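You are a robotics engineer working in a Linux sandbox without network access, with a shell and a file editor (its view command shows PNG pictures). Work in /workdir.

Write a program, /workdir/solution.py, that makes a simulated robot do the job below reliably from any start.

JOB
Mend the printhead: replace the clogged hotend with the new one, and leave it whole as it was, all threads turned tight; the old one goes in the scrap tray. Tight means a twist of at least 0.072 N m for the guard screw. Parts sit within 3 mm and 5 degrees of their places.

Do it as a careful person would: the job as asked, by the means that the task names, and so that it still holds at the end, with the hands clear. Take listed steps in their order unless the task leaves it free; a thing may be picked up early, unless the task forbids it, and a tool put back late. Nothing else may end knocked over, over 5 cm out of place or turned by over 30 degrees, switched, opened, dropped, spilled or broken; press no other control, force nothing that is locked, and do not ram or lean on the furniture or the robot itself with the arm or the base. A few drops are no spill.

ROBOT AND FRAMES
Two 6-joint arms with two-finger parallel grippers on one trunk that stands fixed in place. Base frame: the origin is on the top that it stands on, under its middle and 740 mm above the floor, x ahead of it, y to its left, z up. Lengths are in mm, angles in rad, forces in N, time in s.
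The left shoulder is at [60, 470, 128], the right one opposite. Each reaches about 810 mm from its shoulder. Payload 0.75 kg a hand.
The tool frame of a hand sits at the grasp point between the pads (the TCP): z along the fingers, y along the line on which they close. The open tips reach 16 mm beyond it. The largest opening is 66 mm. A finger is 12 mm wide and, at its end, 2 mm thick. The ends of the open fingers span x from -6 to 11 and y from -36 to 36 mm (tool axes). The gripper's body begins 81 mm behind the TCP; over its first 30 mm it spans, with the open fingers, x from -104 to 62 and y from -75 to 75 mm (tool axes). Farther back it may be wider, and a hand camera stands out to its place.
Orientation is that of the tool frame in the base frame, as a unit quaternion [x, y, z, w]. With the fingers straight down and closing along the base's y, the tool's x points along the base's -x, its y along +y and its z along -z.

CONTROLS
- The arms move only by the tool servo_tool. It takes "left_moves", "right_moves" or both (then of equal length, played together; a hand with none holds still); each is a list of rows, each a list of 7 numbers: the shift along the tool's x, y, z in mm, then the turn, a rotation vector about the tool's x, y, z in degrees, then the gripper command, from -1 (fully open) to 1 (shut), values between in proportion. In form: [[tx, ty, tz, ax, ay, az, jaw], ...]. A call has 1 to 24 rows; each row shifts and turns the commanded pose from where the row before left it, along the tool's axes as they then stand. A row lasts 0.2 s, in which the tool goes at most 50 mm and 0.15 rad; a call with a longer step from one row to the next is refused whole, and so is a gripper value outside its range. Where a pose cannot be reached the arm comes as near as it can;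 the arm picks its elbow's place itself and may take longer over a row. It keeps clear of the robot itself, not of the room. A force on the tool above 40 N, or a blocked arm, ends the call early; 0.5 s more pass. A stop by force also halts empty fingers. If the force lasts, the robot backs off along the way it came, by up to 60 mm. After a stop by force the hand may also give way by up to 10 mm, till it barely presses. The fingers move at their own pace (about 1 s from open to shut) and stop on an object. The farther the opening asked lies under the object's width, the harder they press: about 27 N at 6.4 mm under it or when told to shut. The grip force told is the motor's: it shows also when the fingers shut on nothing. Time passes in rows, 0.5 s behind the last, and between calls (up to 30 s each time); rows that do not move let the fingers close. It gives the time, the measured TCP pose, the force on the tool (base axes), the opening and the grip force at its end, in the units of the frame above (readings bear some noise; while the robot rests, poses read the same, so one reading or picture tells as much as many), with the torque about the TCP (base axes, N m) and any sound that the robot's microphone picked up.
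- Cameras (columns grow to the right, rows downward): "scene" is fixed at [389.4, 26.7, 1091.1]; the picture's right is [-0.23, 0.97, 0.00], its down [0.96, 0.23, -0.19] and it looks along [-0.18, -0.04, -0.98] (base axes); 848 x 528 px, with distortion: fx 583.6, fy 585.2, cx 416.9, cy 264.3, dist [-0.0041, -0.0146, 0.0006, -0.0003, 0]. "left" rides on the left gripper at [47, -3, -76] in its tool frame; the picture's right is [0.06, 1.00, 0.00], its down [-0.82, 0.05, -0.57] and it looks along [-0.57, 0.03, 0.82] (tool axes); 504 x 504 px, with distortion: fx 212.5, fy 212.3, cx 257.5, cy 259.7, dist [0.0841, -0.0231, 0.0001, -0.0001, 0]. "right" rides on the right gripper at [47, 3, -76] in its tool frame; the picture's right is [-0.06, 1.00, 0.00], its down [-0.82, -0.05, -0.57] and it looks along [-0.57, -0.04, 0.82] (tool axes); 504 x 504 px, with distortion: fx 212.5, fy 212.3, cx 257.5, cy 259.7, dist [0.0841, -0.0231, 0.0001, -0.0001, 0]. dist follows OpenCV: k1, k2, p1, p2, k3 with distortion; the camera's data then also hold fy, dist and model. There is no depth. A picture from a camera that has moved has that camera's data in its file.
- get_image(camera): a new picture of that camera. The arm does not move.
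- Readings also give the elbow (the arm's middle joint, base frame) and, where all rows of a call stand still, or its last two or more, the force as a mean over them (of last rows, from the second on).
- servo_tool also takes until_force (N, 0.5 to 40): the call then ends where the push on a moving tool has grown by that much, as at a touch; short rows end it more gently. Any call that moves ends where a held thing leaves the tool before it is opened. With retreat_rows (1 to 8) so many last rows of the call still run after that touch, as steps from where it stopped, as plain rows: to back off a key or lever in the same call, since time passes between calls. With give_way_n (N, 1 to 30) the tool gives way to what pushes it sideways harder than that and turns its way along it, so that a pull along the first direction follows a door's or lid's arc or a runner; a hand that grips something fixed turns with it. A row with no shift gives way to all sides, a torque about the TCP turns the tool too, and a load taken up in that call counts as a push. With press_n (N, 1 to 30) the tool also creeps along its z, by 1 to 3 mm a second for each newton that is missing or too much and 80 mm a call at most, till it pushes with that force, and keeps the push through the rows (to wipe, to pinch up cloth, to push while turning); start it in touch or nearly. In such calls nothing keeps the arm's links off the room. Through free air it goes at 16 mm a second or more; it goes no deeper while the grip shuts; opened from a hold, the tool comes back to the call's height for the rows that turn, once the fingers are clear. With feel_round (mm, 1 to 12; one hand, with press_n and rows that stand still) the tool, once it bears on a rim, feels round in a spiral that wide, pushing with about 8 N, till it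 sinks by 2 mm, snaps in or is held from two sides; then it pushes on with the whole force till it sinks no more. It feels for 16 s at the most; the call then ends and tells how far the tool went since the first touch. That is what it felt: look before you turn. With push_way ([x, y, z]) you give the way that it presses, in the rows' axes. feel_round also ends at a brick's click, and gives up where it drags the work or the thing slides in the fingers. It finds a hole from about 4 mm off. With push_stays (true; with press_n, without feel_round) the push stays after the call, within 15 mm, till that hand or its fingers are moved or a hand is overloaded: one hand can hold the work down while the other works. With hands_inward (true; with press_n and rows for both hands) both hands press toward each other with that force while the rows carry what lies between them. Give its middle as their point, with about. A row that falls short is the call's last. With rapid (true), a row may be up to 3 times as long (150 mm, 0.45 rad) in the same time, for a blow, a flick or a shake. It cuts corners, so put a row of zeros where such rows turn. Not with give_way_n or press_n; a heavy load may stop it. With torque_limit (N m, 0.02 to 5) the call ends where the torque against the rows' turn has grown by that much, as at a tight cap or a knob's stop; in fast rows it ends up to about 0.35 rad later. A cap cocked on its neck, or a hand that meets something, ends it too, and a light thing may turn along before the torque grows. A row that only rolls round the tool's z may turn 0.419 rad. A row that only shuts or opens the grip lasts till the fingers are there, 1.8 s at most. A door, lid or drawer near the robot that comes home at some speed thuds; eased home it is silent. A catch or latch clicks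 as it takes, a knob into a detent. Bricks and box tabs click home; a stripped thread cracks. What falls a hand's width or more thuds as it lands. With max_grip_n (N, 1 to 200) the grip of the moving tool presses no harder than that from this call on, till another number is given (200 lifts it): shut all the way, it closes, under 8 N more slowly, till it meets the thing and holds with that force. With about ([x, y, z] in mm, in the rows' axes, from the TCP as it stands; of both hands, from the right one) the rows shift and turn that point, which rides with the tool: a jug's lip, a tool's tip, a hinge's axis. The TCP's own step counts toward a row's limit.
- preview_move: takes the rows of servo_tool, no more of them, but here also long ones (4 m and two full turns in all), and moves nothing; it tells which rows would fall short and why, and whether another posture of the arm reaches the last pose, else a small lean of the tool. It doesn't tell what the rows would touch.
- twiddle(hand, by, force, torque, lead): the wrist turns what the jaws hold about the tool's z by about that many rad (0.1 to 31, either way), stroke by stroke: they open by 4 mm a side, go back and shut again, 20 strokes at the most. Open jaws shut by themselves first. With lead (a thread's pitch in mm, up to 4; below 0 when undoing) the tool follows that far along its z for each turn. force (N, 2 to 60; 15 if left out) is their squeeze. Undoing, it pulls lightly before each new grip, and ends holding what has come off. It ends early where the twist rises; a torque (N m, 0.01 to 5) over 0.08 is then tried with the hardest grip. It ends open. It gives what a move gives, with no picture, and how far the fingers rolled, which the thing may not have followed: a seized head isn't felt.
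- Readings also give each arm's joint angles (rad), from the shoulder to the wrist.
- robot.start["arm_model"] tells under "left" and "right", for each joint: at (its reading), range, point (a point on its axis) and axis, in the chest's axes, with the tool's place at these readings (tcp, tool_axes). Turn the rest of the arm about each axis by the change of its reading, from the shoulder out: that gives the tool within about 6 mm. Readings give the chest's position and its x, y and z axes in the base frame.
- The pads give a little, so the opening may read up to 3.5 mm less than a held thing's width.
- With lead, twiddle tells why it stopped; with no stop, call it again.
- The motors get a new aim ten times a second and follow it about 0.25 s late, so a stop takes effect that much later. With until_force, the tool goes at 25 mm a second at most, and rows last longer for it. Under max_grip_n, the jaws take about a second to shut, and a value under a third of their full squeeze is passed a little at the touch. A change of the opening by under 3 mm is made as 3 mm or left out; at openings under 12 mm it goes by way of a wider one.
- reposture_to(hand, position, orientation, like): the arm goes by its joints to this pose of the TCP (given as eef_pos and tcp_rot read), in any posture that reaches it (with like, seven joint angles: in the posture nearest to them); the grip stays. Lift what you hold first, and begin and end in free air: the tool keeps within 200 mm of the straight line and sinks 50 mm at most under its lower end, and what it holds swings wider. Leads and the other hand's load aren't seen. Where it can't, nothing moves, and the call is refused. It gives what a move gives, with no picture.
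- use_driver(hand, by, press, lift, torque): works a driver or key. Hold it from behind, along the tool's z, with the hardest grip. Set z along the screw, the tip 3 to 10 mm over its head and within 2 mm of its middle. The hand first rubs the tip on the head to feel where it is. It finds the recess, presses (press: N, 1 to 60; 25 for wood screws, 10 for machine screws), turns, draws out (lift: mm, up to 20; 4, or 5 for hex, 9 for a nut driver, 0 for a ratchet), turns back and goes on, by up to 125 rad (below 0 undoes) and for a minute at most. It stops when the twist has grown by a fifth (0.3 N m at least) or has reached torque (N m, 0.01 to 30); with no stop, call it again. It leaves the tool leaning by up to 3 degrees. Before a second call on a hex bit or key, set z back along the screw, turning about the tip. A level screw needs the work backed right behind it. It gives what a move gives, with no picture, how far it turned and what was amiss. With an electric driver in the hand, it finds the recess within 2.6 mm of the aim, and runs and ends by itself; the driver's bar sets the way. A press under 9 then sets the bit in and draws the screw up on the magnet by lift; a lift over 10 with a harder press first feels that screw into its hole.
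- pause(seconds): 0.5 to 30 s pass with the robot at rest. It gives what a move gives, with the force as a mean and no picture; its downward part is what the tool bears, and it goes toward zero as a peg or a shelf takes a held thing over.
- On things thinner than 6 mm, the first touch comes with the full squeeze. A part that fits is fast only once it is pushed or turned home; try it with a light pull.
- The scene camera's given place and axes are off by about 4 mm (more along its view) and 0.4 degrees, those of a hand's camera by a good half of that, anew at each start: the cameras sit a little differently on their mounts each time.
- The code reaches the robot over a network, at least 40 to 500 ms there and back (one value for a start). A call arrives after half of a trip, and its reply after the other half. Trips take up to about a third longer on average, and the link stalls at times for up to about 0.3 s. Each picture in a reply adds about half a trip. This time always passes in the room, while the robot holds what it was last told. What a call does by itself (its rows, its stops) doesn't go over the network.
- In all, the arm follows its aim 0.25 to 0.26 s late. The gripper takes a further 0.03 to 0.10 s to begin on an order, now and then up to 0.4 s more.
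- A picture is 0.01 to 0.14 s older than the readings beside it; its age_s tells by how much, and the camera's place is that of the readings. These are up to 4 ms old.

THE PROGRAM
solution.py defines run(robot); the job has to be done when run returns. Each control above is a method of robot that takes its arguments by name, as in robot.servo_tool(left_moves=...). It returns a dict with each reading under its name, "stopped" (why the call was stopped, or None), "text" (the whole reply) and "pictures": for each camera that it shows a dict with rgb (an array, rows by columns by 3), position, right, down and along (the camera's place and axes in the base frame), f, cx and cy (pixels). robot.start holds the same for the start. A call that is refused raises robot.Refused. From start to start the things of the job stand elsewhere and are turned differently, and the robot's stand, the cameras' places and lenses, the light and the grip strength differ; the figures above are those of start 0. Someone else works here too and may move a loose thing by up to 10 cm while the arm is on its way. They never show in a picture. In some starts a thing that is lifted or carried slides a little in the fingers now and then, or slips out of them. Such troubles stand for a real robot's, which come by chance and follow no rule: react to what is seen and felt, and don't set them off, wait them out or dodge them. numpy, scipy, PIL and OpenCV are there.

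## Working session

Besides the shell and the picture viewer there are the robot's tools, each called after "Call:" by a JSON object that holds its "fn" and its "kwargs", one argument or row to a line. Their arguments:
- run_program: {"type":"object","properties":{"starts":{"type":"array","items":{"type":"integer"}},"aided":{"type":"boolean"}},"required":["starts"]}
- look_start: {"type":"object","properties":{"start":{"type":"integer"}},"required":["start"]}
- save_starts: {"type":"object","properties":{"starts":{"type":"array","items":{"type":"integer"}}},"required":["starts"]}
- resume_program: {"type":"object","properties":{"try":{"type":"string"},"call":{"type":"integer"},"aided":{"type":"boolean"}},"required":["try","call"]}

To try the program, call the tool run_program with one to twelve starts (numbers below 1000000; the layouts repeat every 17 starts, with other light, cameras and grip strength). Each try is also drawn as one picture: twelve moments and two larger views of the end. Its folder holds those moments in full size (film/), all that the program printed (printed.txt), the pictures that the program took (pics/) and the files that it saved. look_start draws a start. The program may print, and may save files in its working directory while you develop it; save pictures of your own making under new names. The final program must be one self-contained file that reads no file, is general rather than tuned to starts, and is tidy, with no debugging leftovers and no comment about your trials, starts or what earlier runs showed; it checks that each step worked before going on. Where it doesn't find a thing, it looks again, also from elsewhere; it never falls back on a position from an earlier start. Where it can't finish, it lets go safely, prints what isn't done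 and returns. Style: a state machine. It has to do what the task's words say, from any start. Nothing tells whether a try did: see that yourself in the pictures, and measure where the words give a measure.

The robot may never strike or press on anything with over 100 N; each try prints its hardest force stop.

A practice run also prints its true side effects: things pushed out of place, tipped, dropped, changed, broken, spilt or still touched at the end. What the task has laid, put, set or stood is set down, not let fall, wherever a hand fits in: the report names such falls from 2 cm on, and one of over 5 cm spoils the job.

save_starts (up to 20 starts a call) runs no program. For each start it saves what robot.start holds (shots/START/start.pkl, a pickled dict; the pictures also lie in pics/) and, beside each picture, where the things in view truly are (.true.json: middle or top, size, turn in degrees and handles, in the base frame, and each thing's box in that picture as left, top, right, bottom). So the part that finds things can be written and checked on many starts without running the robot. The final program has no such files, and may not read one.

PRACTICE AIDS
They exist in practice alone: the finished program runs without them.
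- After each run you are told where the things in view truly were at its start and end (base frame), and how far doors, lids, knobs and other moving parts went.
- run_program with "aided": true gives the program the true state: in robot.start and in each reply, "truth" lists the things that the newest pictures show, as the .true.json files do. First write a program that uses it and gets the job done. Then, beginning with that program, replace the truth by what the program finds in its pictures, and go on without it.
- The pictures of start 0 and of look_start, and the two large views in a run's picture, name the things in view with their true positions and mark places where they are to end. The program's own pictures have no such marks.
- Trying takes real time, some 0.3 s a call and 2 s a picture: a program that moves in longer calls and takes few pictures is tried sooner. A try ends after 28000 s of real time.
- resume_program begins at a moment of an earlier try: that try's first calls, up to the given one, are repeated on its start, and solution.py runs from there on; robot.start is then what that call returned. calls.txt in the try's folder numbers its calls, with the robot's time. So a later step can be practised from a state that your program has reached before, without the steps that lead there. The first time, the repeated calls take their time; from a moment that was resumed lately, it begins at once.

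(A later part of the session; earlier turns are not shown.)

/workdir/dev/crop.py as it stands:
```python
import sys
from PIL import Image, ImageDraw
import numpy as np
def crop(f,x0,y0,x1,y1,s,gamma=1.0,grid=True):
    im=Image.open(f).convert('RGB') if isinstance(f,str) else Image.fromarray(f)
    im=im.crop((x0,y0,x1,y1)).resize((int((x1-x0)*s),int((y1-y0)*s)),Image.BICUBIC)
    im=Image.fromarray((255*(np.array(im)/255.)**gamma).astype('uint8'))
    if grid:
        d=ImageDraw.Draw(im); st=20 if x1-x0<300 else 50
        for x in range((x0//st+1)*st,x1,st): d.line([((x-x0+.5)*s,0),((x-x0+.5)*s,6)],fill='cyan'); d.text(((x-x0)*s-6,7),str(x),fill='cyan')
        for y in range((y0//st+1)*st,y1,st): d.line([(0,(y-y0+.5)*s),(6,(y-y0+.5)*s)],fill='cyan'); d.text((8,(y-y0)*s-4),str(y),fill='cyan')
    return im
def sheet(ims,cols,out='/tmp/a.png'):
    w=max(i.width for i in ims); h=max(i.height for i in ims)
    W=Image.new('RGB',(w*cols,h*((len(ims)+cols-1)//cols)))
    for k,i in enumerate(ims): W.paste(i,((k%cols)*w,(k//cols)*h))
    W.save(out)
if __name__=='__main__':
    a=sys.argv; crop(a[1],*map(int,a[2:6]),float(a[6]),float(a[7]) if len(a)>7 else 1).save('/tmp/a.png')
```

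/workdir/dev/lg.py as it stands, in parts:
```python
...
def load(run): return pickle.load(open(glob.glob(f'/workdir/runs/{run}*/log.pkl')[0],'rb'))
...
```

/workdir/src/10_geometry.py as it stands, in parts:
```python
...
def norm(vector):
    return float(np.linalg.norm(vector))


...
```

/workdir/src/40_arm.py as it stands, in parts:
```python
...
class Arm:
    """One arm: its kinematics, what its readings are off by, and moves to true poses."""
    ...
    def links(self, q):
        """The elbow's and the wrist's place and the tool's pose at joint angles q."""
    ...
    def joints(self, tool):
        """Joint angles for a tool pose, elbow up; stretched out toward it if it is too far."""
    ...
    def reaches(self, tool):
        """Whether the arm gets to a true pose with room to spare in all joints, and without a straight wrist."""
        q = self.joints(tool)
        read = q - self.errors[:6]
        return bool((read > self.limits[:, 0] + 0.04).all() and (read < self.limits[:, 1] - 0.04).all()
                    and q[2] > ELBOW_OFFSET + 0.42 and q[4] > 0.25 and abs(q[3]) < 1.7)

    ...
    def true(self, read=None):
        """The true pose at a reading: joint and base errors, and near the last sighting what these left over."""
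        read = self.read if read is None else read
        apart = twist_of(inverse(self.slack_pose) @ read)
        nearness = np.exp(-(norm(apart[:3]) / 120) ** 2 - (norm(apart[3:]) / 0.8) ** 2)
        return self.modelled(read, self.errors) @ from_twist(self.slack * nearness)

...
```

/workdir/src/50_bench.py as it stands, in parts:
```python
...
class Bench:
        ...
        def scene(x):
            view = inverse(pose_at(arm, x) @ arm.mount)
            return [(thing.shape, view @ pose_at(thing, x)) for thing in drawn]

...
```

```bash
cd /workdir && cat src/30_shapes.py; cat dev/harness.py dev/mk.sh dev/tr.sh dev/st.sh dev/lg.py dev/ed.py dev/hs.py
```

```text
# --------------------------------------------------------------------------- what the things look like
# The printhead's frame lies on the table under the carriage's middle, x from the nozzle to the motor.
# Each part is described where it sits in that frame.

POST_X, POST_Y = -7.0, 30.0
HEAD_TOP, RECESS, THREAD = 61.0, 3.3, 4.0
TIP = 16.0


def nest_edges(eye):
    return [outline(rectangle(-71.5, 71.5, -47.5, 47.5, 6), 5.7, 12.5, eye, TEAL),
            outline(hole(rectangle(-67.2, 67.2, -43, 43, 8)), None, 12.5, eye, TEAL),
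            outline(rectangle(-80, 80, -65.9, 65.9, 10), 0, 3.7, eye, PALE)]


def carriage_edges(eye):
    rows = [outline(circle(41.1, 0, 7.85, 16), 40.9, 40.9, eye, DARK),
            outline(rectangle(-9.8, -3.9, -12.1, 12.1, 2.5, 1.5), 10.8, None, eye, ORANGE)]
    for side in (1, -1):
        rows += [outline(circle(POST_X, side * 29.9, 2.33, 10), 53.5, 53.5, eye, DARK),
                 cylinder((POST_X, side * 29.9, 15), (POST_X, side * 29.9, 29), 7.05, eye, BRIGHT),
                 outline(rectangle(-9.8, -3.9, *sorted((side * 6.8, side * 12.1)), 1.5, 1.2), None, 27.3, eye, ORANGE)]
    return rows


def post_holes(top, eye, colour):
    return [outline(hole(circle(POST_X, side * POST_Y, 4.25)), None, top, eye, colour) for side in (1, -1)]


def guard_edges(eye):
    return [outline(rectangle(-52, 0, -38, 38, 3.5, 7), 54.3, 57, eye, YELLOW),
            outline(hole(circle(-29, 0, 17.8, 24)), 54.3, 57, eye, YELLOW)]


def duct_edges(eye):
    ring = rectangle(-52.1, 0.1, -38.1, 38.1, 3.5, 6.5)
    beside_rim = (ring[:, 2] < 0) & (np.abs(ring[:, 1]) < 24)
    return [outline(ring[~beside_rim], 39.4, 43.5, eye, GREEN)] + post_holes(43.5, eye, GREEN)


def fan_edges(eye):
    return [outline(circle(-29, 0, 6.87, 16), 52.5, 52.5, eye, BRIGHT)]


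def clamp_edges(eye):
    return [outline(rectangle(-14.1, 0.1, -37.7, 37.7, 2.5, 4), 31.3, 39.5, eye, RED)] + post_holes(39.5, eye, RED)


def hotend_shape(clogged):
    """The new hotend has a blue sock on its block; the clogged one is dark, with orange plastic round its nozzle."""
    def hotend_edges(eye):
        rim = circle(0, 23, 8, 22)
        rim = rim[(((eye[1:] - rim[:, :2]) * rim[:, 2:]).sum(1) > 0) == (eye[0] < 0)]
        radial = np.c_[np.zeros(len(rim)), rim[:, 2:]]
        block = silhouette((-57.6, -44.4, -10.2, 10.2, 11.7, 34), 2.8, eye, DARK if clogged else BLUE, 1.7)
        return [block[np.abs(block[:, 7]) < 0.5] if clogged else block,
                cylinder((-39, 0, 23), (-18, 0, 23), 11, eye, DARK if clogged else PALE, 4),
                cylinder((-8.5, 0, 23), (-5, 0, 23), 6, eye, ANY, 1.5),
                edges(np.c_[np.full(len(rim), -0.6), rim[:, :2]], unit(radial + X), np.cross(radial, X), ANY)]

    boxes = [(-57, -46, -9, 9, 13, 33), (-42, -15, -8, 8, 13, 34), (-15, 0, -5, 5, 17, 30), (-65, -58, -4, 4, 19, 27)]
    body = [((x, y, 23), STEEL, 0.22) for x, y in ((-34, 0), (-22, 5), (-22, -5), (-12, 0), (-5, 0))]
    if clogged:
        return Shape(hotend_edges, boxes, (-29, 0, 28), DARK, 3.0, body + [((-60, 0, 26), ORANGE, 0.15)])
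    return Shape(hotend_edges, boxes, (-51.5, 0, 28), PURE_BLUE, 3.0, body + [((-51, 0, 26), PURE_BLUE, 0.55)] * 3)


def screw_edges(eye):
    return [outline(circle(0, 0, 3.8, 20), HEAD_TOP - 2.2, HEAD_TOP - 0.9, eye, STEEL)]


def driver_edges(eye):
    """The electric driver: its frame lies at the bit's tip, z up its axis, x along its way bar."""
    rows = [silhouette((-20.6, 20.6, -20.3, 20.3, 111.7, 219.4), 4.7, eye, GREEN),
            cylinder((0, 0, 8), (0, 0, 76), 3.1, eye, ANY), cylinder((0, 0, 93), (0, 0, 96), 14.4, eye, DARK, 1.5)]
    if abs(eye[1]) > 45:
        pad = rectangle(-12.85, 12.85, 126, 189.5, 4)
        outward = np.c_[pad[:, 2], np.zeros(len(pad)), pad[:, 3]]
        points = np.c_[pad[:, 0], np.full(len(pad), np.sign(eye[1]) * 21.5), pad[:, 1]]
        rows.append(edges(points, outward, np.cross(outward, Y), (0.3, -1.0, 0.2)))
    return rows


def bar_shape(red_side, red_out):
    """The driver's way bar, with its red end toward the given side of x. With that end out, it drives screws in."""
    def bar_edges(eye):
        ends = ((red_side, 30 if red_out else 20, RED), (-red_side, 20 if red_out else 30, GREEN))
        return [silhouette((*sorted((side * 12, side * length)), -5, 5, 98, 106), 0.5, eye, colour, 1.5) for side, length, colour in ends]

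    return Shape(bar_edges, [(-14, 14, -12, 12, 90, 111)], (0, 0, 102))


def block_edges(eye):
    """The tool block: its frame lies under the electric driver's hole, y toward the hand screwdriver."""
    ring = rectangle(-35, 35, -52.5, 137.5, 8)
    return [cylinder((0, 83.5, 128), (0, 83.5, 184), 15, eye, YELLOW, 4),
            outline(ring, 70, 70, eye, (0.8, 0.8, 0.4)), outline(ring, 0, None, eye, DARK),
            outline(circle(0, 0, 5.1, 14), 70, 70, eye, DARK)]


def tray_edges(eye):
    return [outline(rectangle(-64, 64, -54, 54, 6), 0, 26, eye, RED)]


def leaflet_edges(eye):
    """The leaflet: its frame lies at the middle of its page's foot, x toward its back."""
    ring = rectangle(0, 297, -210, 210, 12)
    page = np.array([(0.451, 0, 0.892), Y])
    return [edges(ring[:, :2] @ page, ring[:, 2:] @ page, ring[:, :1:-1] @ page, WHITE)]


NEST = Shape(nest_edges, [(-79, 79, -65, 65, 0, 3), (-66, 66, -42, 42, 0, 10)])
CARRIAGE = Shape(carriage_edges, [(19, 64, -22, 22, 12, 41), (1, 20, -19, 19, 12, 33), (32, 50, -28, -21, 12, 36),
                                  (-13, -1, 24, 36, 12, 32), (-13, -1, -36, -24, 12, 32),
                                  (-11, -3, 26, 34, 32, 53), (-11, -3, -34, -26, 32, 53)])
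GUARD = Shape(guard_edges, [(-52, 0, -38, 38, 54, 57)], (-26, 0, 57), YELLOW)
DUCT = Shape(duct_edges, [(-52, 0, -38, 38, 40, 43.5), (-50, -17, -21, 21, 10, 40)], (-26, 0, 44), GREEN)
FAN = Shape(fan_edges, [(-49, -9, -20, 20, 44, 53)], (-29, 0, 53))
CLAMP = Shape(clamp_edges, [(-14, 0, -37, 37, 32, 39.5)], (-7, 0, 40), RED, 3.0)
NEW_HOTEND = hotend_shape(clogged=False)
OLD_HOTEND = hotend_shape(clogged=True)
SCREW = Shape(screw_edges, [(-3, 3, -3, 3, 58, HEAD_TOP)], (0, 0, HEAD_TOP), STEEL)
PRINTHEAD = Shape(lambda eye: nest_edges(eye) + guard_edges(eye),
                  [(-52, 0, -38, 38, 54, 57), (-52, 0, -36, 36, 32, 44), (-64, 64, -22, 22, 10, 41), (-79, 79, -65, 65, 0, 3)],
                  GUARD.mark, YELLOW, 6.0)
DRIVER = Shape(driver_edges, [(-19, 19, -19, 19, 111, 219), (-10, 10, -10, 10, 82, 110), (-2, 2, -2, 2, 0, 82)],
               (0, 0, 165), GREEN, 6.0)
BLOCK = Shape(block_edges, [(-34, 34, -52, 137, 0, 69), (-11, 11, 72, 95, 70, 196)], (0, 83.5, 155), YELLOW, 6.0)
MAST = Shape(lambda eye: [], [(-42, 42, -42, 42, 0, 95)] + [(-0.29 * z - 22, -0.29 * z + 22, -19, 19, z + 70, z + 115)
                                                            for z in range(20, 600, 45)])
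TRAY = Shape(tray_edges, [(-65, 65, -55, 55, 0, 4), (-64, -61, -54, 54, 0, 25), (61, 64, -54, 54, 0, 25),
                          (-64, 64, -54, -51, 0, 25), (-64, 64, 51, 54, 0, 25)], (0, 0, 10), RED, 8.0)
LEAFLET = Shape(leaflet_edges, [(0.505 * z + 8, 193 - 0.2 * z, -209, 209, 0, z + 14) for z in np.linspace(0, 250, 11)],
                (67, 0, 132), WHITE, 16.0)


def finger_lines(opening):
    """For each finger, in the tool's frame: the corners of its outline as the hand's camera sees it."""
    corners = np.array([(13.67, 13.45, -10), (8.87, 0.69, TIP), (8.87, 0, TIP), (-1.25, -0.05, TIP), (-10.58, 2.52, -10)])
    return [(corners + (0, opening / 2, 0)) * (1, side, 1) for side in (1, -1)]


def finger_shape(opening):
    rows = []
    for corners, side in zip(finger_lines(opening), (1, -1)):
        for first, outward, shares in ((0, X, np.linspace(0, 0.9, 14)), (2, -Y * side, np.linspace(0.2, 0.8, 8)),
                                       (3, -Y * side, np.linspace(0.1, 1.3, 14))):
            way = corners[first + 1] - corners[first]
            rows.append(edges(corners[first] + shares[:, None] * way, outward, unit(way), DARK))
    return Shape(lambda eye: rows)


def blank_fingers(picture, mount, opening):
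    """Marks what the fingers and the gripper hide in a hand camera's picture."""
    hidden = np.zeros(picture.clear.shape, np.uint8)
    for corners, side in zip(finger_lines(opening), (1, -1)):
        back, far = corners[1] + 2.6 * (corners[0] - corners[1]), corners[3] + 3 * (corners[4] - corners[3])
        knuckle = np.array([(29, opening / 2 + 4, -45), (29, 95, -45), (-25, 95, -62), (-25, opening / 2 + 4, -62)])
        for polygon in ([back, corners[1], corners[3], far, far + (0, side * 90, 0)], knuckle * (1, side, 1)):
            dense = np.vstack([np.linspace(a, b, 12) for a, b in zip(polygon, np.roll(polygon, -1, 0))])
            cv2.fillPoly(hidden, [np.round(picture.project(apply(inverse(mount), dense))).astype(np.int32)], 1)
    hidden[int(0.93 * len(hidden)):] = 1
    picture.clear[cv2.dilate(hidden, np.ones((7, 7), np.uint8)) > 0] = 0


# ---- development harness
import pickle as _pk, glob as _glob, time as _time, traceback as _tb
np.set_printoptions(suppress=True, linewidth=220, precision=2)
_K = np.array([1, 1, 1, 1 / DEG, 1 / DEG, 1 / DEG])
from builtins import print
_LOG = open('trace.txt', 'w')
def T(*a): print(*a, file=_LOG, flush=True)
class Tap:
    def __init__(s, r): s._r = r; s.start = r.start; s.Refused = r.Refused; s.log = []; s.n = 0; s.truth = {}; s.clock = 0
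    def __getattr__(s, k):
        f = getattr(s._r, k)
        def g(**kw):
            r = f(**kw); s.n += 1; s.clock = r.get('clock', s.clock)
            if 'truth' in r: s.truth = r['truth']
            if r.get('heard') or r.get('stopped'): T(f'[{s.n}] !!', r.get('heard'), r.get('stopped'))
            s.log.append((s.n, k, kw, {a: b for a, b in r.items() if a not in ('pictures', 'text')})); return r
        return g
_TRUE = {'fan guard': ('fan guard', (-26, 0, 53.5)), 'fan duct': ('fan duct', (-26, 0, 29)), 'neck clamp': ('neck clamp', (-7, 0, 34.5)), 'new hotend': ('new hotend', (-32, 0, 23)),
         'clogged hotend': ('clogged hotend', (-32, 0, 23)), 'carriage': ('printhead carriage', (0, 0, 30)), 'electric driver': ('electric cross screwdriver shaft', (0, 0, 0)),
         'tool block': ('tool block', (0, 42.5, 35)), 'scrap tray': ('scrap tray', (0, 0, 13)), 'small fan': ('small fan', (-29, 0, 49))}
def tru(job, th):
    n, p = _TRUE.get(th.name, (None, None))
    for t in job.robot.truth or []:
        if t['name'] == n and ('pivot' if 'shaft' in n else 'centre') in t:
            c = np.array(t['pivot' if 'shaft' in n else 'centre'], float)
            return f' est{apply(th.pose, p).round(1)} true{c} y{(yaw_of(th.pose)/DEG-90+180)%360-180:.1f}/{t.get("yaw")} t{tilt_of(th.pose)/DEG:.1f}/{t.get("tilt", t.get("axis"))}'
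    return ''
def scr(job): return [(t['centre'], t['yaw'], t['tilt']) for t in job.robot.truth or [] if t['name'] == 'guard screw']
def dump(job):
    ref = lambda o: None if o is None else ('arm', o.side) if isinstance(o, Arm) else ('thing', o.name)
    return dict(n=job.robot.n, near=job.near.side, arms=[{k: v for k, v in a.__dict__.items() if k not in ('robot', 'reply', 'other')} for a in job.arms],
                things={t.name: dict(on=ref(t.on), place=t.place, doubt=t.doubt, state=getattr(t, 'state', None)) for t in job.bench.all},
                job={k: v for k, v in job.__dict__.items() if k in ('bar', 'bar_as_found', 'driver_home')}, room=job.room and job.room.map, scene=job.bench.scene_change)
def undump(job, d, reply):
    job.robot.n = d['n']; arms = {a.side: a for a in job.arms}; th = {t.name: t for t in job.bench.all}
    for a, v in zip(job.arms, d['arms']):
        a.__dict__.update(v); a.trim = np.zeros(3); a.robot = job.robot
        if reply:
            a.note(reply); assert norm(a.read[:3, 3] - v['read'][:3, 3]) < 5, 'replay differs from the checkpoint'
    job.near = arms[d['near']]; job.far = [a for a in job.arms if a is not job.near][0]
    for n, v in d['things'].items():
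        t = th[n]; t.place, t.doubt = v['place'], v['doubt']; t.on = v['on'] and (arms if v['on'][0] == 'arm' else th)[v['on'][1]]
        if v['state']: t.state = v['state']
    job.__dict__.update(d['job']); job.room = Room.__new__(Room); job.room.map = d['room']; job.bench.scene_change = d['scene']
def ck(job, name):
    T(f'=== {name} call {job.robot.n} t={job.robot.clock:.0f}'); _pk.dump(dump(job), open(f'ck_{job.robot.n}.pkl', 'wb'))
def instrument(job, stop=None):
    global print
    if getattr(print, '__name__', '') != 'both':
        plain = print
        def both(*a, file=None, **k):
            plain(*a, file=file, **k)
            if file is None: plain(f'[{job.robot.n}] ##', *a, file=_LOG, flush=True)
        print = both
    b = job.bench; obs = b.observe
    def observe(arm, *subjects, picture=None, **kw):
        picture = picture or arm.picture(); before = arm.pose; d0 = dump(job); n0 = len(arm.sightings); s0 = arm.slack
        sh = obs(arm, *subjects, picture=picture, **kw); n = job.robot.n
        _pk.dump(dict(rgb=picture.rgb.astype('uint8'), clear=picture.clear > 0, focal=picture.focal, centre=picture.centre, dist=picture.dist, cam=arm.pose @ arm.mount, cam0=picture.camera,
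                      tool=arm.pose, read=arm.read, truth=job.robot.truth, side=arm.side, before=d0, subjects=[s.name for s in subjects], kw=kw,
                      placed={t.name: t.pose for t in b.things}, drawn=[t.name for t in sh]), open(f'o_{n}.pkl', 'wb'))
        T(f'[{n}] obs {arm.side[0]}', (twist_of(inverse(before) @ arm.pose) * _K).round(1) if arm.slack is not s0 else '-', ' '.join(f'{t.name.split()[-1][:5]}:{v:.2f}' for t, v in sh.items()), *[tru(job, s) for s in subjects], *[('H', apply(inverse(job.carriage.pose), s.pose[:3, 3] if s is job.driver else s.middle).round(1)) for s in subjects if norm(s.middle - job.nest.middle) < 250], *([scr(job)] if any(isinstance(s, Screw) for s in subjects) else []))
        return sh
    b.observe = observe; sp = b.spot
    def spot(thing, *a, **kw):
        r = sp(thing, *a, **kw); T(f'[{job.robot.n}] spot', thing.name, r and (thing.pose[:2, 3].round(), round(yaw_of(thing.pose) / DEG)), tru(job, thing) if r else ''); return r
    b.spot = spot
    for name in [k for k in vars(Job) if not k.startswith('_') and callable(vars(Job)[k]) and k not in ('run', 'over', 'raised', 'attempt', 'on_guides', 'in_tray', 'grasp_for', 'check_hold', 'read_bar')]:
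        def wrapd(f=getattr(job, name), name=name):
            def g(*a, **kw):
                if f.__func__.__code__.co_argcount == 1 and name not in ('map_room', 'look_round', 'draw_bit', 'inspect_screws', 'seat_carriage', 'place_in_tray'): ck(job, name)
                elif name != 'carriage_lifted': T(f'[{job.robot.n}] t={job.robot.clock:.0f} >', name, *[getattr(x, 'name', getattr(x, 'side', '')) for x in a])
                if name == stop: raise SystemExit
                r = f(*a, **kw)
                if name in ('set_bit', 'run_driver', 'draw_bit', 'draw_off', 'lower'): T('   ->', name, r, *([scr(job)] if a and a[0] is job.guard or name == 'draw_bit' else []), *(['bit %.1f' % job.bit_height] if 'bit' in name or 'driver' in name else []))
                if name == 'carriage_lifted' and r: T(f'[{job.robot.n}]   -> lifted', (twist_of(job.carriage.place) * _K).round(1), tru(job, job.carriage))
                if name == 'inspect_screws': T('   ->', [(round(s.height, 1), s.state) for s in job.screws], scr(job))
                return r
            return g
        setattr(job, name, wrapd())
def begin(robot, resume=None, stop=None):
    robot = Tap(robot)
    if resume:
        run_, call = resume; folder = _glob.glob(f'/workdir/runs/{run_}*')[0]; d = _pk.load(open(f'{folder}/ck_{call}.pkl', 'rb'))
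        reply = robot.start if 'left_eef_pos' in robot.start else robot._r.pause(seconds=0.5)
        robot.start = _pk.load(open(f'{folder}/start.pkl' if _glob.glob(f'{folder}/start.pkl') else f'/workdir/shots/{folder.split("start")[-1]}/start.pkl', 'rb')); _pk.dump(robot.start, open('start.pkl', 'wb')); job = Job(robot); undump(job, d, reply)
        if reply is not robot._r.start: robot.n += 1
    else: job = Job(robot); _pk.dump(robot.start, open('start.pkl', 'wb'))
    instrument(job, stop); return job
def harness(robot, body, resume=None, stop=None):
    job = begin(robot, resume, stop)
    try: body(job)
    except SystemExit: print('stopped')
    except BaseException: _tb.print_exc(limit=-3); T(_tb.format_exc())
    finally: ck(job, 'end'); _pk.dump(job.robot.log, open('log.pkl', 'wb')); print('t', job.robot.clock, 'calls', job.robot.n)
#!/bin/bash
# usage: mk.sh 'python expression for run(robot)' [extra files]
cd /workdir; e="$1"; shift; cat src/*.py dev/harness.py "$@" > solution.py; printf "\n\ndef run(robot):\n    $e\n" >> solution.py; python3 -m py_compile solution.py; python3 -m pyflakes solution.py 2>/dev/null | head
#!/bin/bash
# compact trace: tr.sh NNN[_startK] [from-pattern] [to-pattern]
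sed -E 's/array//g; s/ +/ /g; s/\[ /[/g; s/ \]/]/g; s/:0\.([0-9][0-9])/\1/g; s/:1\.00/99/g; s/\.0([],])/\1/g; s/\. / /g; s/\.\]/]/g; s/np.float64//g; s/ screw0*\b//; s/\(.H., \(([^)]*)\)\)/H\1/g' /workdir/runs/$1*/trace.txt | sed -n "/${2:-.}/,${3:+/}${3:-\$}${3:+/}p"
#!/bin/bash
# step summary
dev/tr.sh "$@" | grep -E '^===|->|##|!!' | cut -c1-170
import pickle,sys,glob
sys.path.insert(0,'/workdir/dev')
from sn import *
def load(run): return pickle.load(open(glob.glob(f'/workdir/runs/{run}*/log.pkl')[0],'rb'))
def rd(r,s): return pose(r[s+'_eef_pos'],Rotation.from_quat(r[s+'_tcp_rot']).as_matrix())
def show(run,a,b,side,point=(0,0,0),names=()):
    for n,k,kw,r in load(run):
        if a<=n<=b and k!='get_image' and side+'_eef_pos' in r:
            mv=kw.get(side+'_moves'); q=np.delete(r[side+'_joint angles'],2)
            t=[(x.get('pivot') or x.get('centre')) for x in r.get('truth',[]) if any(m in x['name'] for m in names)]
            print(n,f"{r['clock']:.1f}",len(mv) if mv else '-',apply(rd(r,side),point).round(1),(q*1000).round().astype(int),np.round(r[side+'_contact_force']),r[side+'_opening'],r.get('heard') or '',*t)
def O(run,n):
    f=glob.glob(f'/workdir/runs/{run}*/o_{n}.pkl')[0]; p=snapload(f); p.d=pickle.load(open(f,'rb')); return p
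SH={'printhead':NEST,'carriage':CARRIAGE,'fan guard':GUARD,'fan duct':DUCT,'neck clamp':CLAMP,'clogged hotend':OLD_HOTEND,'new hotend':NEW_HOTEND,'small fan':FAN,'left guard screw':SCREW,'right guard screw':SCREW,'electric driver':DRIVER,'tool block':BLOCK,'scrap tray':TRAY,'leaflet':LEAFLET}
def ov(run,n,box=None,s=2,gamma=.7):
    p=O(run,n); return over(p,[(SH[k],p.d['placed'][k]) for k in p.d['drawn']],box,s,gamma)
def CK(run,n): return pickle.load(open(glob.glob(f'/workdir/runs/{run}*/ck_{n}.pkl')[0],'rb'))
class _R:
    start=pickle.load(open('/workdir/shots/2/start.pkl','rb'))
def cmds(run,ckn,a,b,side,point=(0,0,0),ckrun=None):
    d=CK(ckrun or run,ckn); arm=Arm(_R,side); arm.__dict__.update(d['arms'][side=='right']); c=arm.command; ql=arm.joints(arm.read)
    for n,k,kw,r in load(run):
        if n<=ckn: continue
        mv=kw.get(side+'_moves')
        if mv:
            for m in mv: c=c@pose(m[:3],np.array(m[3:6])*DEG)
            R=rd(r,side)
            if a<=n<=b:
                q=np.delete(r[side+'_joint angles'],2); qc=arm.joints(c)
                print(n,len(mv),'tip',apply(R,point).round(1),'q',(q*1000).round().astype(int),'c-q',((qc-q)*1000).round().astype(int),'dq',((q-ql)*1000).round().astype(int),np.round(r[side+'_contact_force']))
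            ql=np.delete(r[side+'_joint angles'],2)
            if r.get('stopped'): c=R
def hist(run,side,a,b,*names):
    for n,k,kw,r in load(run):
        if a<=n<=b and k!='get_image':
            mv=np.array(kw.get(side+'_moves',[[0]*7]))
            if side+'_moves' not in kw: continue
            print(n,f"{r['clock']:.0f}",len(mv),'%.0f/%.0f'%(np.linalg.norm(mv[:,:3],axis=1).max(),np.linalg.norm(mv[:,3:6],axis=1).max()),apply(rd(r,side),(3.8,0,16)).round(1),'op',r[side+'_opening'],'gf',round(r[side+'_gripper_force']),np.round(r[side+'_contact_force']).astype(int),r.get('heard') or '',(r['stopped'] or '')[:18],*[(*map(int,t['centre']),int(t['yaw']),t['tilt']) for t in r.get('truth',[]) if 'centre' in t and any(m in t['name'] for m in names)])
import glob
def sub(f,a,b,n=1):
    f=glob.glob(f'/workdir/src/{f}*.py')[0] if f.isdigit() else f
    s=open(f).read(); assert a in s,(f,a); assert n==0 or s.count(a)==n,(f,a,s.count(a)); open(f,'w').write(s.replace(a,b))
def between(f,a,b,new):
    f=glob.glob(f'/workdir/src/{f}*.py')[0] if f.isdigit() else f
    s=open(f).read(); i=s.index(a); j=s.index(b,i+1) if b else len(s); open(f,'w').write(s[:i]+new+s[j:])
import sys,re,os; sys.path.insert(0,'/workdir/dev')
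from lg import *
for run in sorted(glob.glob('/workdir/runs/'+sys.argv[1]+'*')):
    name=os.path.basename(run)
    if not os.path.exists(run+'/log.pkl'): continue
    L=open(run+'/trace.txt').read().split('\n'); log={n:r for n,k,kw,r in load(name)}
    on=False
    for l in L:
        if '> lower new' in l: on=True; print('--')
        elif on and ' obs ' in l:
            n=int(l[1:l.index(']')]); p=O(name,n); P=p.d['placed']; C=inverse(P['carriage']); rel=C@P['new hotend']; t=C@p.d['tool']
            tr={x['name']:x for x in p.d['truth'] or []}; h,c=tr.get('new hotend'),tr.get('printhead carriage')
            print(name[4:],n,'neck',(apply(rel,(-7,0,23))-(-7,0,23)).round(1),(twist_of(rel)[3:]/DEG).round(1),'tip',apply(t,(3.8,0,16)).round(1),'up36',apply(t,(3.8,0,-20)).round(1)[:2],np.round(log[n-1].get(p.d['side']+'_contact_force',0)), h and c and (np.array(h['centre'])-c['centre']+(31.5,0,7),h['yaw']-c['yaw'],h['tilt']))
        elif '-> lower' in l: on=False
```

```bash
cd /workdir && dev/tr.sh 066_start11 "=== guard_on" | cut -c1-220 | head -50; python3 dev/hs.py 066 | cut -c1-200
```

```text
=== guard_on call 330 t=478
[330] t=478 > install fan guard
[330] t=478 > remove fan guard 
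[330] t=478 > pick_up left fan guard 
[330] t=478 > take left fan guard 
[332] obs l [0.2 0.1 0.3 0 -0 -0] print65 carri88 hoten90 clamp40 duct74 fan99 guard93 est[91.2 208 3.3] true[92 206 3] y-90.1/-90.0 t0.2/0 H[-46.5, 136 , 6.7]
[334] obs l [0.2 -0.2 -0.4 0 -0 -0] print69 carri75 hoten95 clamp25 duct69 fan99 guard91 est[91.3 208 3.1] true[92 206 3] y-90.1/-90.0 t0.2/0 H[-46.5, 135.9, 6.7]
[340] obs l [0 0.1 0.5 0 -0 -0] print76 carri88 hoten95 clamp30 duct76 fan99 guard96 est[91.5 209 37.5] true[92 207 38] y-90.2/-90.0 t0.2/0 H[-46.3, 137 , 41]
[342] obs l [0.5 -0.4 -0 -0 -0.3 0.1] print95 carri99 hoten00 clamp00 duct99 fan00 guard94 est[110.2 71.7 78.8] true[111 70 79] y-90.7/-91.0 t0.1/0 H[-26.7, -0.2, 82.2]
[344] obs l [-0 0.2 0 -0 -0.2 -0] print84 carri99 hoten00 clamp00 duct83 fan00 guard97 est[110.5 71 65.5] true[111 69 66] y-90.3/-90.0 t0.3/0 H[-26.5, -0.9, 68.9]
[348] t=500 > lower fan guard
[350] obs l [0.1 -0.2 -0 0 -0 -0] print94 carri99 hoten00 clamp38 duct92 fan00 guard94 est[110.9 70.8 57.2] true[112 69 58] y-90.0/-90.0 t0.1/0 H[-26.1, -1.2, 60.6]
[352] obs l [0.1 0.1 -0.1 0 -0.1 0] print94 carri99 hoten00 clamp00 duct92 fan00 guard91 est[111.2 70.8 56.7] true[112 69 57] y-89.9/-90.0 t0.4/1 H[-25.8, -1.2, 60.1]
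 -> lower 3.088287523966258 [([131, 100, 58], -168, 0), ([131, 40, 58], 109, 0)]
[352] t=502 > let_go left fan guard carriage
[355] t=506 > check_seated fan guard
[356] obs l [0.5 0.2 -0.2 -0 -0 -0] print88 carri86 hoten00 clamp00 duct75 fan00 guard90 est[111.4 71.1 56.1] true[112 69 56] y-89.8/-90.0 t3.2/3 H[-25.8, -0.7, 59.1]
[357] obs l [0.1 -0 0.1 -0 -0.1 0] print90 carri73 hoten00 clamp00 duct83 fan00 guard91 est[111.4 71.2 56.1] true[112 69 56] y-89.8/-90.0 t3.2/3 H[-25.8, -0.9, 59.6]
[357] ## Trouble: the fan guard does not sit right
=== recover call 357 t=506
[359] t=509 > back_off left
[360] t=510 > back_off right
[361] t=511 > look_round 
[366] spot tool block (([231., -322]), -12) est[239.6 -280.4 33.3] true[240 -280 35] y-101.6/-101.0 t0.2/0
[366] spot electric driver (([230., -322]), -10) 
[366] spot scrap tray (([83., -241]), 134) est[82.4 -240.6 11.8] true[81 -240 13] y43.6/-46.0 t1.6/0
[366] spot clogged hotend (([91., -200]), 74) est[82.2 -230.8 13.3] true[81 -232 15] y-15.7/-16.0 t0.1/0
=== guard_on call 366 t=514
[366] t=514 > install fan guard
[366] t=514 > remove fan guard 
[366] t=514 > take left fan guard 
[368] obs l [0.3 0 -0.2 -0 0 -0] print90 carri77 hoten25 clamp00 duct90 fan00 guard93
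[370] obs l [-0.6 0 -0 0.1 -0 -0] print92 carri90 hoten00 clamp00 duct12 fan00 guard93 est[111.5 71.1 56.1] true[112 69 56] y-89.8/-90.0 t3.2/3 H[-25.8, -0.9, 59.6]
[374] t=528 > draw_off fan guard
[378] obs l [0 0.2 0.3 -0 0 0] print85 carri99 hoten00 clamp00 duct00 fan00 guard91 est[111.4 71.6 66.3] true[112 70 67] y-89.7/-90.0 t2.9/3 H[-25 , -1 , 69.9]
[380] obs l [0.4 -0.4 -0.3 0 -0.1 -0] print88 carri99 hoten00 clamp00 duct00 fan00 guard97 est[111.4 71.3 73.9] true[112 69 74] y-89.7/-90.0 t2.9/3 H[-25.7, -0.8, 77.3]
 -> draw_off True [([130, 100, 76], -171, 3), ([131, 40, 72], 109, 3)]
[382] obs l [-0.4 0.1 -0 0 -0 -0] print88 carri99 hoten00 clamp00 duct00 fan00 guard97 est[108.1 72.8 78] true[109 71 78] y-89.7/-90.0 t0.2/1 H[-29.1, 0.8, 81.4]
[384] obs l [0.2 0.1 0 -0 -0.1 0] print95 carri99 hoten00 clamp00 duct00 fan00 guard96 est[107.2 72 67.7] true[108 70 68] y-89.8/-90.0 t0.2/0 H[-29.9, -0 , 71.1]
[388] t=541 > lower fan guard
[390] obs l [-0.2 -0.2 0 -0.1 -0 0] print97 carri99 hoten00 clamp38 duct83 fan00 guard93 est[112.1 71.3 57.3] true[113 69 57] y-90.3/-90.0 t0.2/0 H[-25 , -1.2, 60.8]
[392] obs l [-0.2 0 0.1 0 0 0] print92 carri99 hoten00 clamp38 duct67 fan00 guard88 est[112.2 71.4 55.8] true[113 69 56] y-90.2/-90.0 t2.4/3 H[-24.9, -1.3, 59.2]
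[394] obs l [0.4 -0 -0.2 -0 -0.1 -0] print94 carri65 hoten00 clamp38 duct83 fan00 guard84 est[112.3 71.4 55.4] true[113 69 56] y-90.2/-90.0 t3.5/4 H[-24.8, -1.3, 58.8]
 -> lower 1.768432028616175 [([131, 100, 58], -159, 0), ([131, 40, 58], 105, 0)]
[394] t=545 > let_go left fan guard carriage
[397] t=549 > check_seated fan guard
[398] obs l [0.3 0 0.2 -0 -0 -0] print90 carri78 hoten11 clamp00 duct75 fan33 guard91 est[112.2 71.2 55.9] true[113 69 56] y-90.1/-90.0 t3.9/4 H[-25.2, -0.8, 58.6]
[399] obs l [0.3 -0.2 0.1 -0.1 -0.1 0] print91 carri73 hoten12 clamp38 duct92 fan00 guard91 est[112.1 71.3 55.7] true[113 69 56] y-90.1/-90.0 t3.7/4 H[-25.1, -1.1, 59.1]
[399] ## Trouble: the fan guard does not sit right
=== recover call 399 t=549
--
start0 363 neck [-0.6 -0.   5.8] [ 0.2 -3.6  0.2] tip [-31.9  -0.   21.8] up36 [-37.2  -0.1] [ 2. -1.  7.] (array([64.5,  0. ,  4. ]), 0.0, 5)
--
start0 371 neck [ 0.3 -1.   4.2] [ 0.5 -1.2 -0.1] tip [-31.6  -0.9  21.5] up36 [-34.2  -1.2] [ 1. -1.  7.] (array([63.5,  1. ,  4. ]), 0.0, 2)
start0 373 neck [ 0.3 -0.5  0.5] [ 0.5 -0.7 -0.1] tip [-31.6  -0.3  17.9] up36 [-34.1  -0.6] [-1. -1. 10.] (array([63.5,  1. ,  0. ]), 0.0, 1)
--
start11 275 neck [-0.8  0.1  3.5] [0.  0.1 0. ] tip [-30.5   0.   19.6] up36 [-35.6   0.3] [-0. -2.  2.] (array([-0.5,  0. ,  3. ]), 0.0, 1)
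start11 277 neck [-0.6 -0.   1.9] [ 0.  -0.7  0.1] tip [-30.3  -0.2  17.6] up36 [-35.6   0.1] [-1. -1.  9.] (array([-0.5,  0. ,  1. ]), 0.0, 2)
start11 279 neck [-0.6 -0.2  2. ] [-0.  -1.1  0.1] tip [-30.3  -0.4  17.5] up36 [-35.5  -0. ] [-1. -1. 14.] (array([-0.5,  0. ,  1. ]), 0.0, 2)
```

```bash
cd /workdir && cat dev/sn.py | head -30; cat dev/e39.py; dev/tr.sh 066_start5 | cut -c1-200 | tail -30
```

```text
import pickle,sys,glob
sys.path.insert(0,'/workdir/dev')
for f in sorted(glob.glob('/workdir/src/*.py')): exec(open(f).read())
from crop import crop,sheet
np.set_printoptions(suppress=True,linewidth=200,precision=2)
def snapload(f):
    d=pickle.load(open(f,'rb')); p=Picture.__new__(Picture); p.rgb=d['rgb'].astype(np.float32); p.log=np.log(cv2.GaussianBlur(p.rgb,(0,0),0.8)+8)
    p.camera=d['cam']; p.focal=d['focal']; p.centre=d['centre']; p.dist=d['dist']; p.clear=d['clear'].astype(np.float32); p.tool=d['tool']; p.read=d['read']; p.truth=d['truth']; return p
def on_plane(p,px,F,axis,val):
    """pixel -> point in frame F on the plane coordinate[axis]=val"""
    o=apply(inverse(F),p.camera[:3,3]); r=p.rays(px)@F[:3,:3]
    return o+r*((val-o[axis])/r[:,axis:axis+1])
def rectify(p,F,axis,val,a0,a1,b0,b1,s=5,gamma=.7,tick=10):
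    """orthophoto of the plane axis=val in frame F; other two axes span a0..a1 (right), b0..b1 (up)"""
    from PIL import Image,ImageDraw
    A=np.arange(a0,a1,1/s)+.5/s; B=np.arange(b1,b0,-1/s)-.5/s; g=np.zeros((len(B),len(A),3)); o=[k for k in range(3) if k!=axis]
    g[...,o[0]]=A[None]; g[...,o[1]]=B[:,None]; g[...,axis]=val
    px=p.pixels(apply(F,g)).astype(np.float32); im=cv2.remap(p.rgb,px[...,0],px[...,1],cv2.INTER_CUBIC)
    im=Image.fromarray((255*(np.clip(im,0,255)/255)**gamma).astype('uint8')); d=ImageDraw.Draw(im)
    for x in range(int(np.ceil(a0/tick))*tick,int(a1),tick):
        d.text(((x-a0)*s-6,0),str(x),fill='cyan')
        for y in range(int(np.ceil(b0/tick))*tick,int(b1),tick): d.rectangle([(x-a0)*s-1,(b1-y)*s-1,(x-a0)*s,(b1-y)*s],fill='cyan')
    for y in range(int(np.ceil(b0/tick))*tick,int(b1),tick): d.text((0,(b1-y)*s-5),str(y),fill='cyan')
    return im
H2=flat(188,70)
def fixcam(p,H=H2,shapes=None,verbose=True):
    shapes=shapes or [NEST,CARRIAGE]; C=p.camera
    sc=lambda x:[(s,inverse(C@from_twist(x))@H) for s in shapes]
    f=Fit(p,sc,[3,3,3,.015,.015,.015],(8,6,4,3,2,1.5)); p.camera=C@from_twist(f.x)
    if verbose: print(f.x*[1,1,1,57,57,57],f.spread*[1,1,1,57,57,57],f.hits,f.shown)
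def body(j):
    for k in range(4):
        for step in (lambda: j.remove(j.duct), lambda: j.install(j.duct)) if k % 2 == 0 else (j.duct_off, j.duct_on):
            try: step()
            except Trouble as t: print('Trouble', t); j.recover()
    j.duct_off()
[69] spot scrap tray (([77., -269]), 91) est[77 -269.1 13] true[68 -275 13] y0.7/-90.0 t0.0/0
[69] spot new hotend (([117., -119]), 178) est[148.8 -120.5 11] true[142 -125 11] y88.1/83.0 t0.0/0
=== unscrew call 69 t=97
[69] t=97 > work_screws 
=== take_driver call 69 t=97
[69] ## Trouble: the right hand has no clear way
=== recover call 69 t=97
[71] t=102 > back_off left
[72] t=103 > back_off right
[73] t=104 > look_round 
[78] spot tool block (([345., -282]), 37) est[318.8 -247.7 35] true[311 -256 35] y-52.7/-53.0 t0.0/0
[78] spot electric driver (([344., -284]), 79) est[344.1 -284 6] true[336 -291 6] y-11.5/None t0.0/[0.01, 0.02, 1]
[78] spot scrap tray (([77., -269]), 91) est[77.2 -269.1 13] true[68 -275 13] y0.8/-90.0 t0.0/0
[78] spot new hotend (([117., -119]), 177) est[149.4 -120.5 11] true[142 -125 11] y86.9/83.0 t0.0/0
=== unscrew call 78 t=106
[78] t=106 > work_screws 
=== take_driver call 78 t=106
[78] ## Trouble: the right hand has no clear way
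=== recover call 78 t=106
[80] t=111 > back_off left
[81] t=112 > back_off right
[82] t=113 > look_round 
[87] spot tool block (([345., -282]), 37) est[318.8 -247.8 35] true[311 -256 35] y-52.5/-53.0 t0.0/0
[87] spot electric driver (([344., -284]), 79) est[344.1 -284 6] true[336 -291 6] y-11.5/None t0.0/[0.01, 0.02, 1]
[87] spot scrap tray (([77., -269]), 91) est[77 -269.1 13] true[68 -275 13] y0.7/-90.0 t0.0/0
[87] spot new hotend (([117., -119]), 178) est[149.2 -120.4 11] true[142 -125 11] y87.9/83.0 t0.0/0
[87] t=115 > give_up 
[89] ## Not done: unscrew, guard_off, duct_off, clamp_off, old_out, scrap, fetch_new, new_in, clamp_on, duct_on, guard_on, tighten, finish
=== end call 89 t=120
[89] ## t 120.0 calls 89
```

```bash
cd /workdir && cat > /tmp/s.py <<'E'
import sys; sys.path.insert(0,'/workdir/dev')
from lg import *
import json
for k in range(17):
    s=pickle.load(open(f'shots/{k}/start.pkl','rb'))
    class R: start=s
    out=[]
    for side in ('left','right'):
        a=Arm(R,side); q=a.joints(a.read); w=a.links(q)[1]
        out.append((a.read[:3,3].round().astype(int).tolist(), int(norm(w[:2]-a.shoulder[:2])), a.shoulder.round().astype(int).tolist(), bool(a.reaches(a.read))))
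    print(k,*out)
t=json.load(open(glob.glob('shots/5/pics/*scene.true.json')[0]))
print(type(t)); print(str(t)[:2500])
E
python3 /tmp/s.py; cat dev/lay.py
```

```text
0 ([394, 470, 202], 338, [60, 470, 128], True) ([314, -400, 327], 267, [60, -470, 128], True)
1 ([356, 218, 221], 393, [60, 470, 128], True) ([335, -106, 241], 460, [60, -470, 128], True)
2 ([332, 120, 255], 448, [60, 470, 128], True) ([317, -157, 275], 409, [60, -470, 128], True)
3 ([288, 0, 219], 527, [60, 470, 128], False) ([307, -285, 331], 312, [60, -470, 128], True)
4 ([237, 345, 255], 220, [60, 470, 128], True) ([395, -470, 202], 338, [60, -470, 128], True)
5 ([341, 92, 220], 475, [60, 470, 128], True) ([363, -204, 221], 407, [60, -470, 128], True)
6 ([337, 108, 265], 460, [60, 470, 128], True) ([323, -142, 257], 423, [60, -470, 128], True)
7 ([332, 120, 221], 446, [60, 470, 128], True) ([333, -120, 220], 448, [60, -470, 128], True)
8 ([398, 360, 250], 359, [60, 470, 128], True) ([395, -470, 202], 338, [60, -470, 128], True)
9 ([320, 151, 221], 415, [60, 470, 128], True) ([268, -104, 279], 425, [60, -470, 128], True)
10 ([316, 158, 221], 407, [60, 470, 128], True) ([317, -153, 221], 412, [60, -470, 128], True)
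11 ([326, 135, 220], 432, [60, 470, 128], True) ([333, -112, 220], 454, [60, -470, 128], True)
12 ([289, 205, 285], 353, [60, 470, 128], True) ([286, -21, 220], 507, [60, -470, 128], True)
13 ([329, 127, 221], 440, [60, 470, 128], True) ([334, -110, 220], 456, [60, -470, 128], True)
14 ([334, 116, 220], 451, [60, 470, 128], True) ([307, -174, 245], 388, [60, -470, 128], True)
15 ([339, 97, 245], 470, [60, 470, 128], True) ([314, -162, 272], 403, [60, -470, 128], True)
16 ([320, 334, 267], 297, [60, 470, 128], True) ([395, -469, 202], 338, [60, -470, 128], True)
<class 'dict'>
{'time_s': 0.0, 'things': [{'name': 'new hotend', 'centre': [142.0, -125.0, 11.0], 'size': [22.0, 64.0, 22.0], 'yaw': 83.0, 'tilt': 0, 'foot_top_z': [0.0, 22.0], 'box': [456, 231, 472, 272]}, {'name': 'fan duct', 'centre': [162.0, 70.0, 29.0], 'size': [76.0, 52.0, 38.0], 'yaw': -90.0, 'tilt': 0, 'foot_top_z': [10.0, 48.0], 'box': [317, 241, 366, 281]}, {'name': 'small fan', 'centre': [159.0, 70.0, 49.0], 'size': [40.0, 40.0, 10.0], 'yaw': -90.0, 'tilt': 0, 'foot_top_z': [44.0, 54.0], 'box': [327, 249, 350, 272]}, {'name': 'fan guard', 'centre': [162.0, 70.0, 53.0], 'size': [76.0, 52.0, 7.0], 'yaw': -90.0, 'tilt': 0, 'foot_top_z': [50.0, 57.0], 'box': [310, 238, 365, 280]}, {'name': 'guard screw', 'centre': [181.0, 100.0, 54.0], 'size': [9.0, 9.0, 14.0], 'yaw': -90.0, 'tilt': 0, 'foot_top_z': [47.0, 61.0], 'box': [312, 247, 318, 254]}, {'name': 'guard screw', 'centre': [181.0, 40.0, 54.0], 'size': [9.0, 9.0, 14.0], 'yaw': -90.0, 'tilt': 0, 'foot_top_z': [47.0, 61.0], 'box': [351, 239, 357, 245]}, {'name': 'clogged hotend', 'centre': [156.0, 70.0, 23.0], 'size': [22.0, 64.0, 22.0], 'yaw': -90.0, 'tilt': 0, 'foot_top_z': [12.0, 34.0], 'box': [333, 254, 351, 286]}, {'name': 'scrap tray', 'top': [68.0, -275.0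, 4.0], 'size': [120.0, 100.0], 'yaw': -90.0}, {'name': 'electric cross screwdriver', 'centre': [338.0, -288.0, 159.0], 'size': [42.0, 42.0, 134.0], 'yaw': -12.0, 'tilt': 1, 'foot_top_z': [91.0, 227.0], 'box': [535, 42, 579, 103]}, {'name': 'cross screwdriver', 'centre': [286.0, -221.0, 101.0], 'size': [32.0, 28.0, 190.0], 'yaw': -53.0, 'tilt': 1, 'foot_top_z': [6.0, 196.0], 'box': [502, 102, 530, 146]}, {'name': 'way bar (green end pushed in: it drives in; red: o', 'centre': [338.0, -284.0, 108.0], 'moves': 'slides', 'axis': [-0.21, -0.98, 0.02], 'now': -5.0, 'shut_open': [-5.0, 5.0], 'box': [527, 88, 536, 96]}, {'name': 'leaflet', 'centre': [491.0, 71.0, 133.0], 'size': [420.0, 193.0, 265.0], 'yaw': -92.0, 'tilt': 0, 'foot_top_z': [0.0, 265.0], 'box': [114, -8, 438, 146]}, {'name': 'tool block', 'centre': [311.0, -256.0, 35.0], 'size': [190.0, 70.0, 70.0], 'yaw': -53.0, 'tilt': 0, 'foot_top_z': [0.0, 70.0], 'box': [466, 80, 583, 194]}, {'name': 'printhead carriage', 'centre': [188.0, 70.0, 30.0], 'size': [84.0, 132.0, 48.0], 'yaw': -90.0, 'tilt': 0, 'foot_top_z': [6.0, 54.0], 'box': [305, 204, 371, 293]}, {'name': 'scrap tray', 'centre': [68.0, -275.0, 13.0], 'size': [130.0, 110.0, 26.0], 'yaw': -90.0, 'tilt': 0, 'foot_top_z': [0.0, 26.0], 'box': [518, 23
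import json,glob,numpy as np
def layout(s):
    out={}
    for f in glob.glob(f'/workdir/shots/{s}/pics/*.true.json'):
        d=json.load(open(f)); d=d if isinstance(d,list) else d['things']
        for t in d:
            if 'centre' in t: out.setdefault(t['name'][:22],t)
    return out
if __name__=='__main__':
  for s in range(17):
    L=layout(s); c=L['printhead carriage']; C=np.array(c['centre'][:2]); sg=np.sign(C[1])
    near=np.array([60,470*sg]); far=np.array([60,-470*sg])
    u=-1 if c['yaw']>0 else 1
    S=[C+[-7*u,d] for d in (30,-30)]
    def dd(n):
        if n not in L: return '-'
        p=np.array(L[n]['centre'][:2]); return '%s y%d N%d F%d'%(p.astype(int),L[n].get('yaw',0),np.linalg.norm(p-near),np.linalg.norm(p-far))
    wb=[t for k,t in L.items() if k.startswith('way')]
    print(s,C,'scr N',[int(np.linalg.norm(p-near)) for p in S],'F',[int(np.linalg.norm(p-far)) for p in S],'| E',dd('electric cross screwdr'),'| M',dd('cross screwdriver'),'| bar',wb and wb[0]['now'])
```

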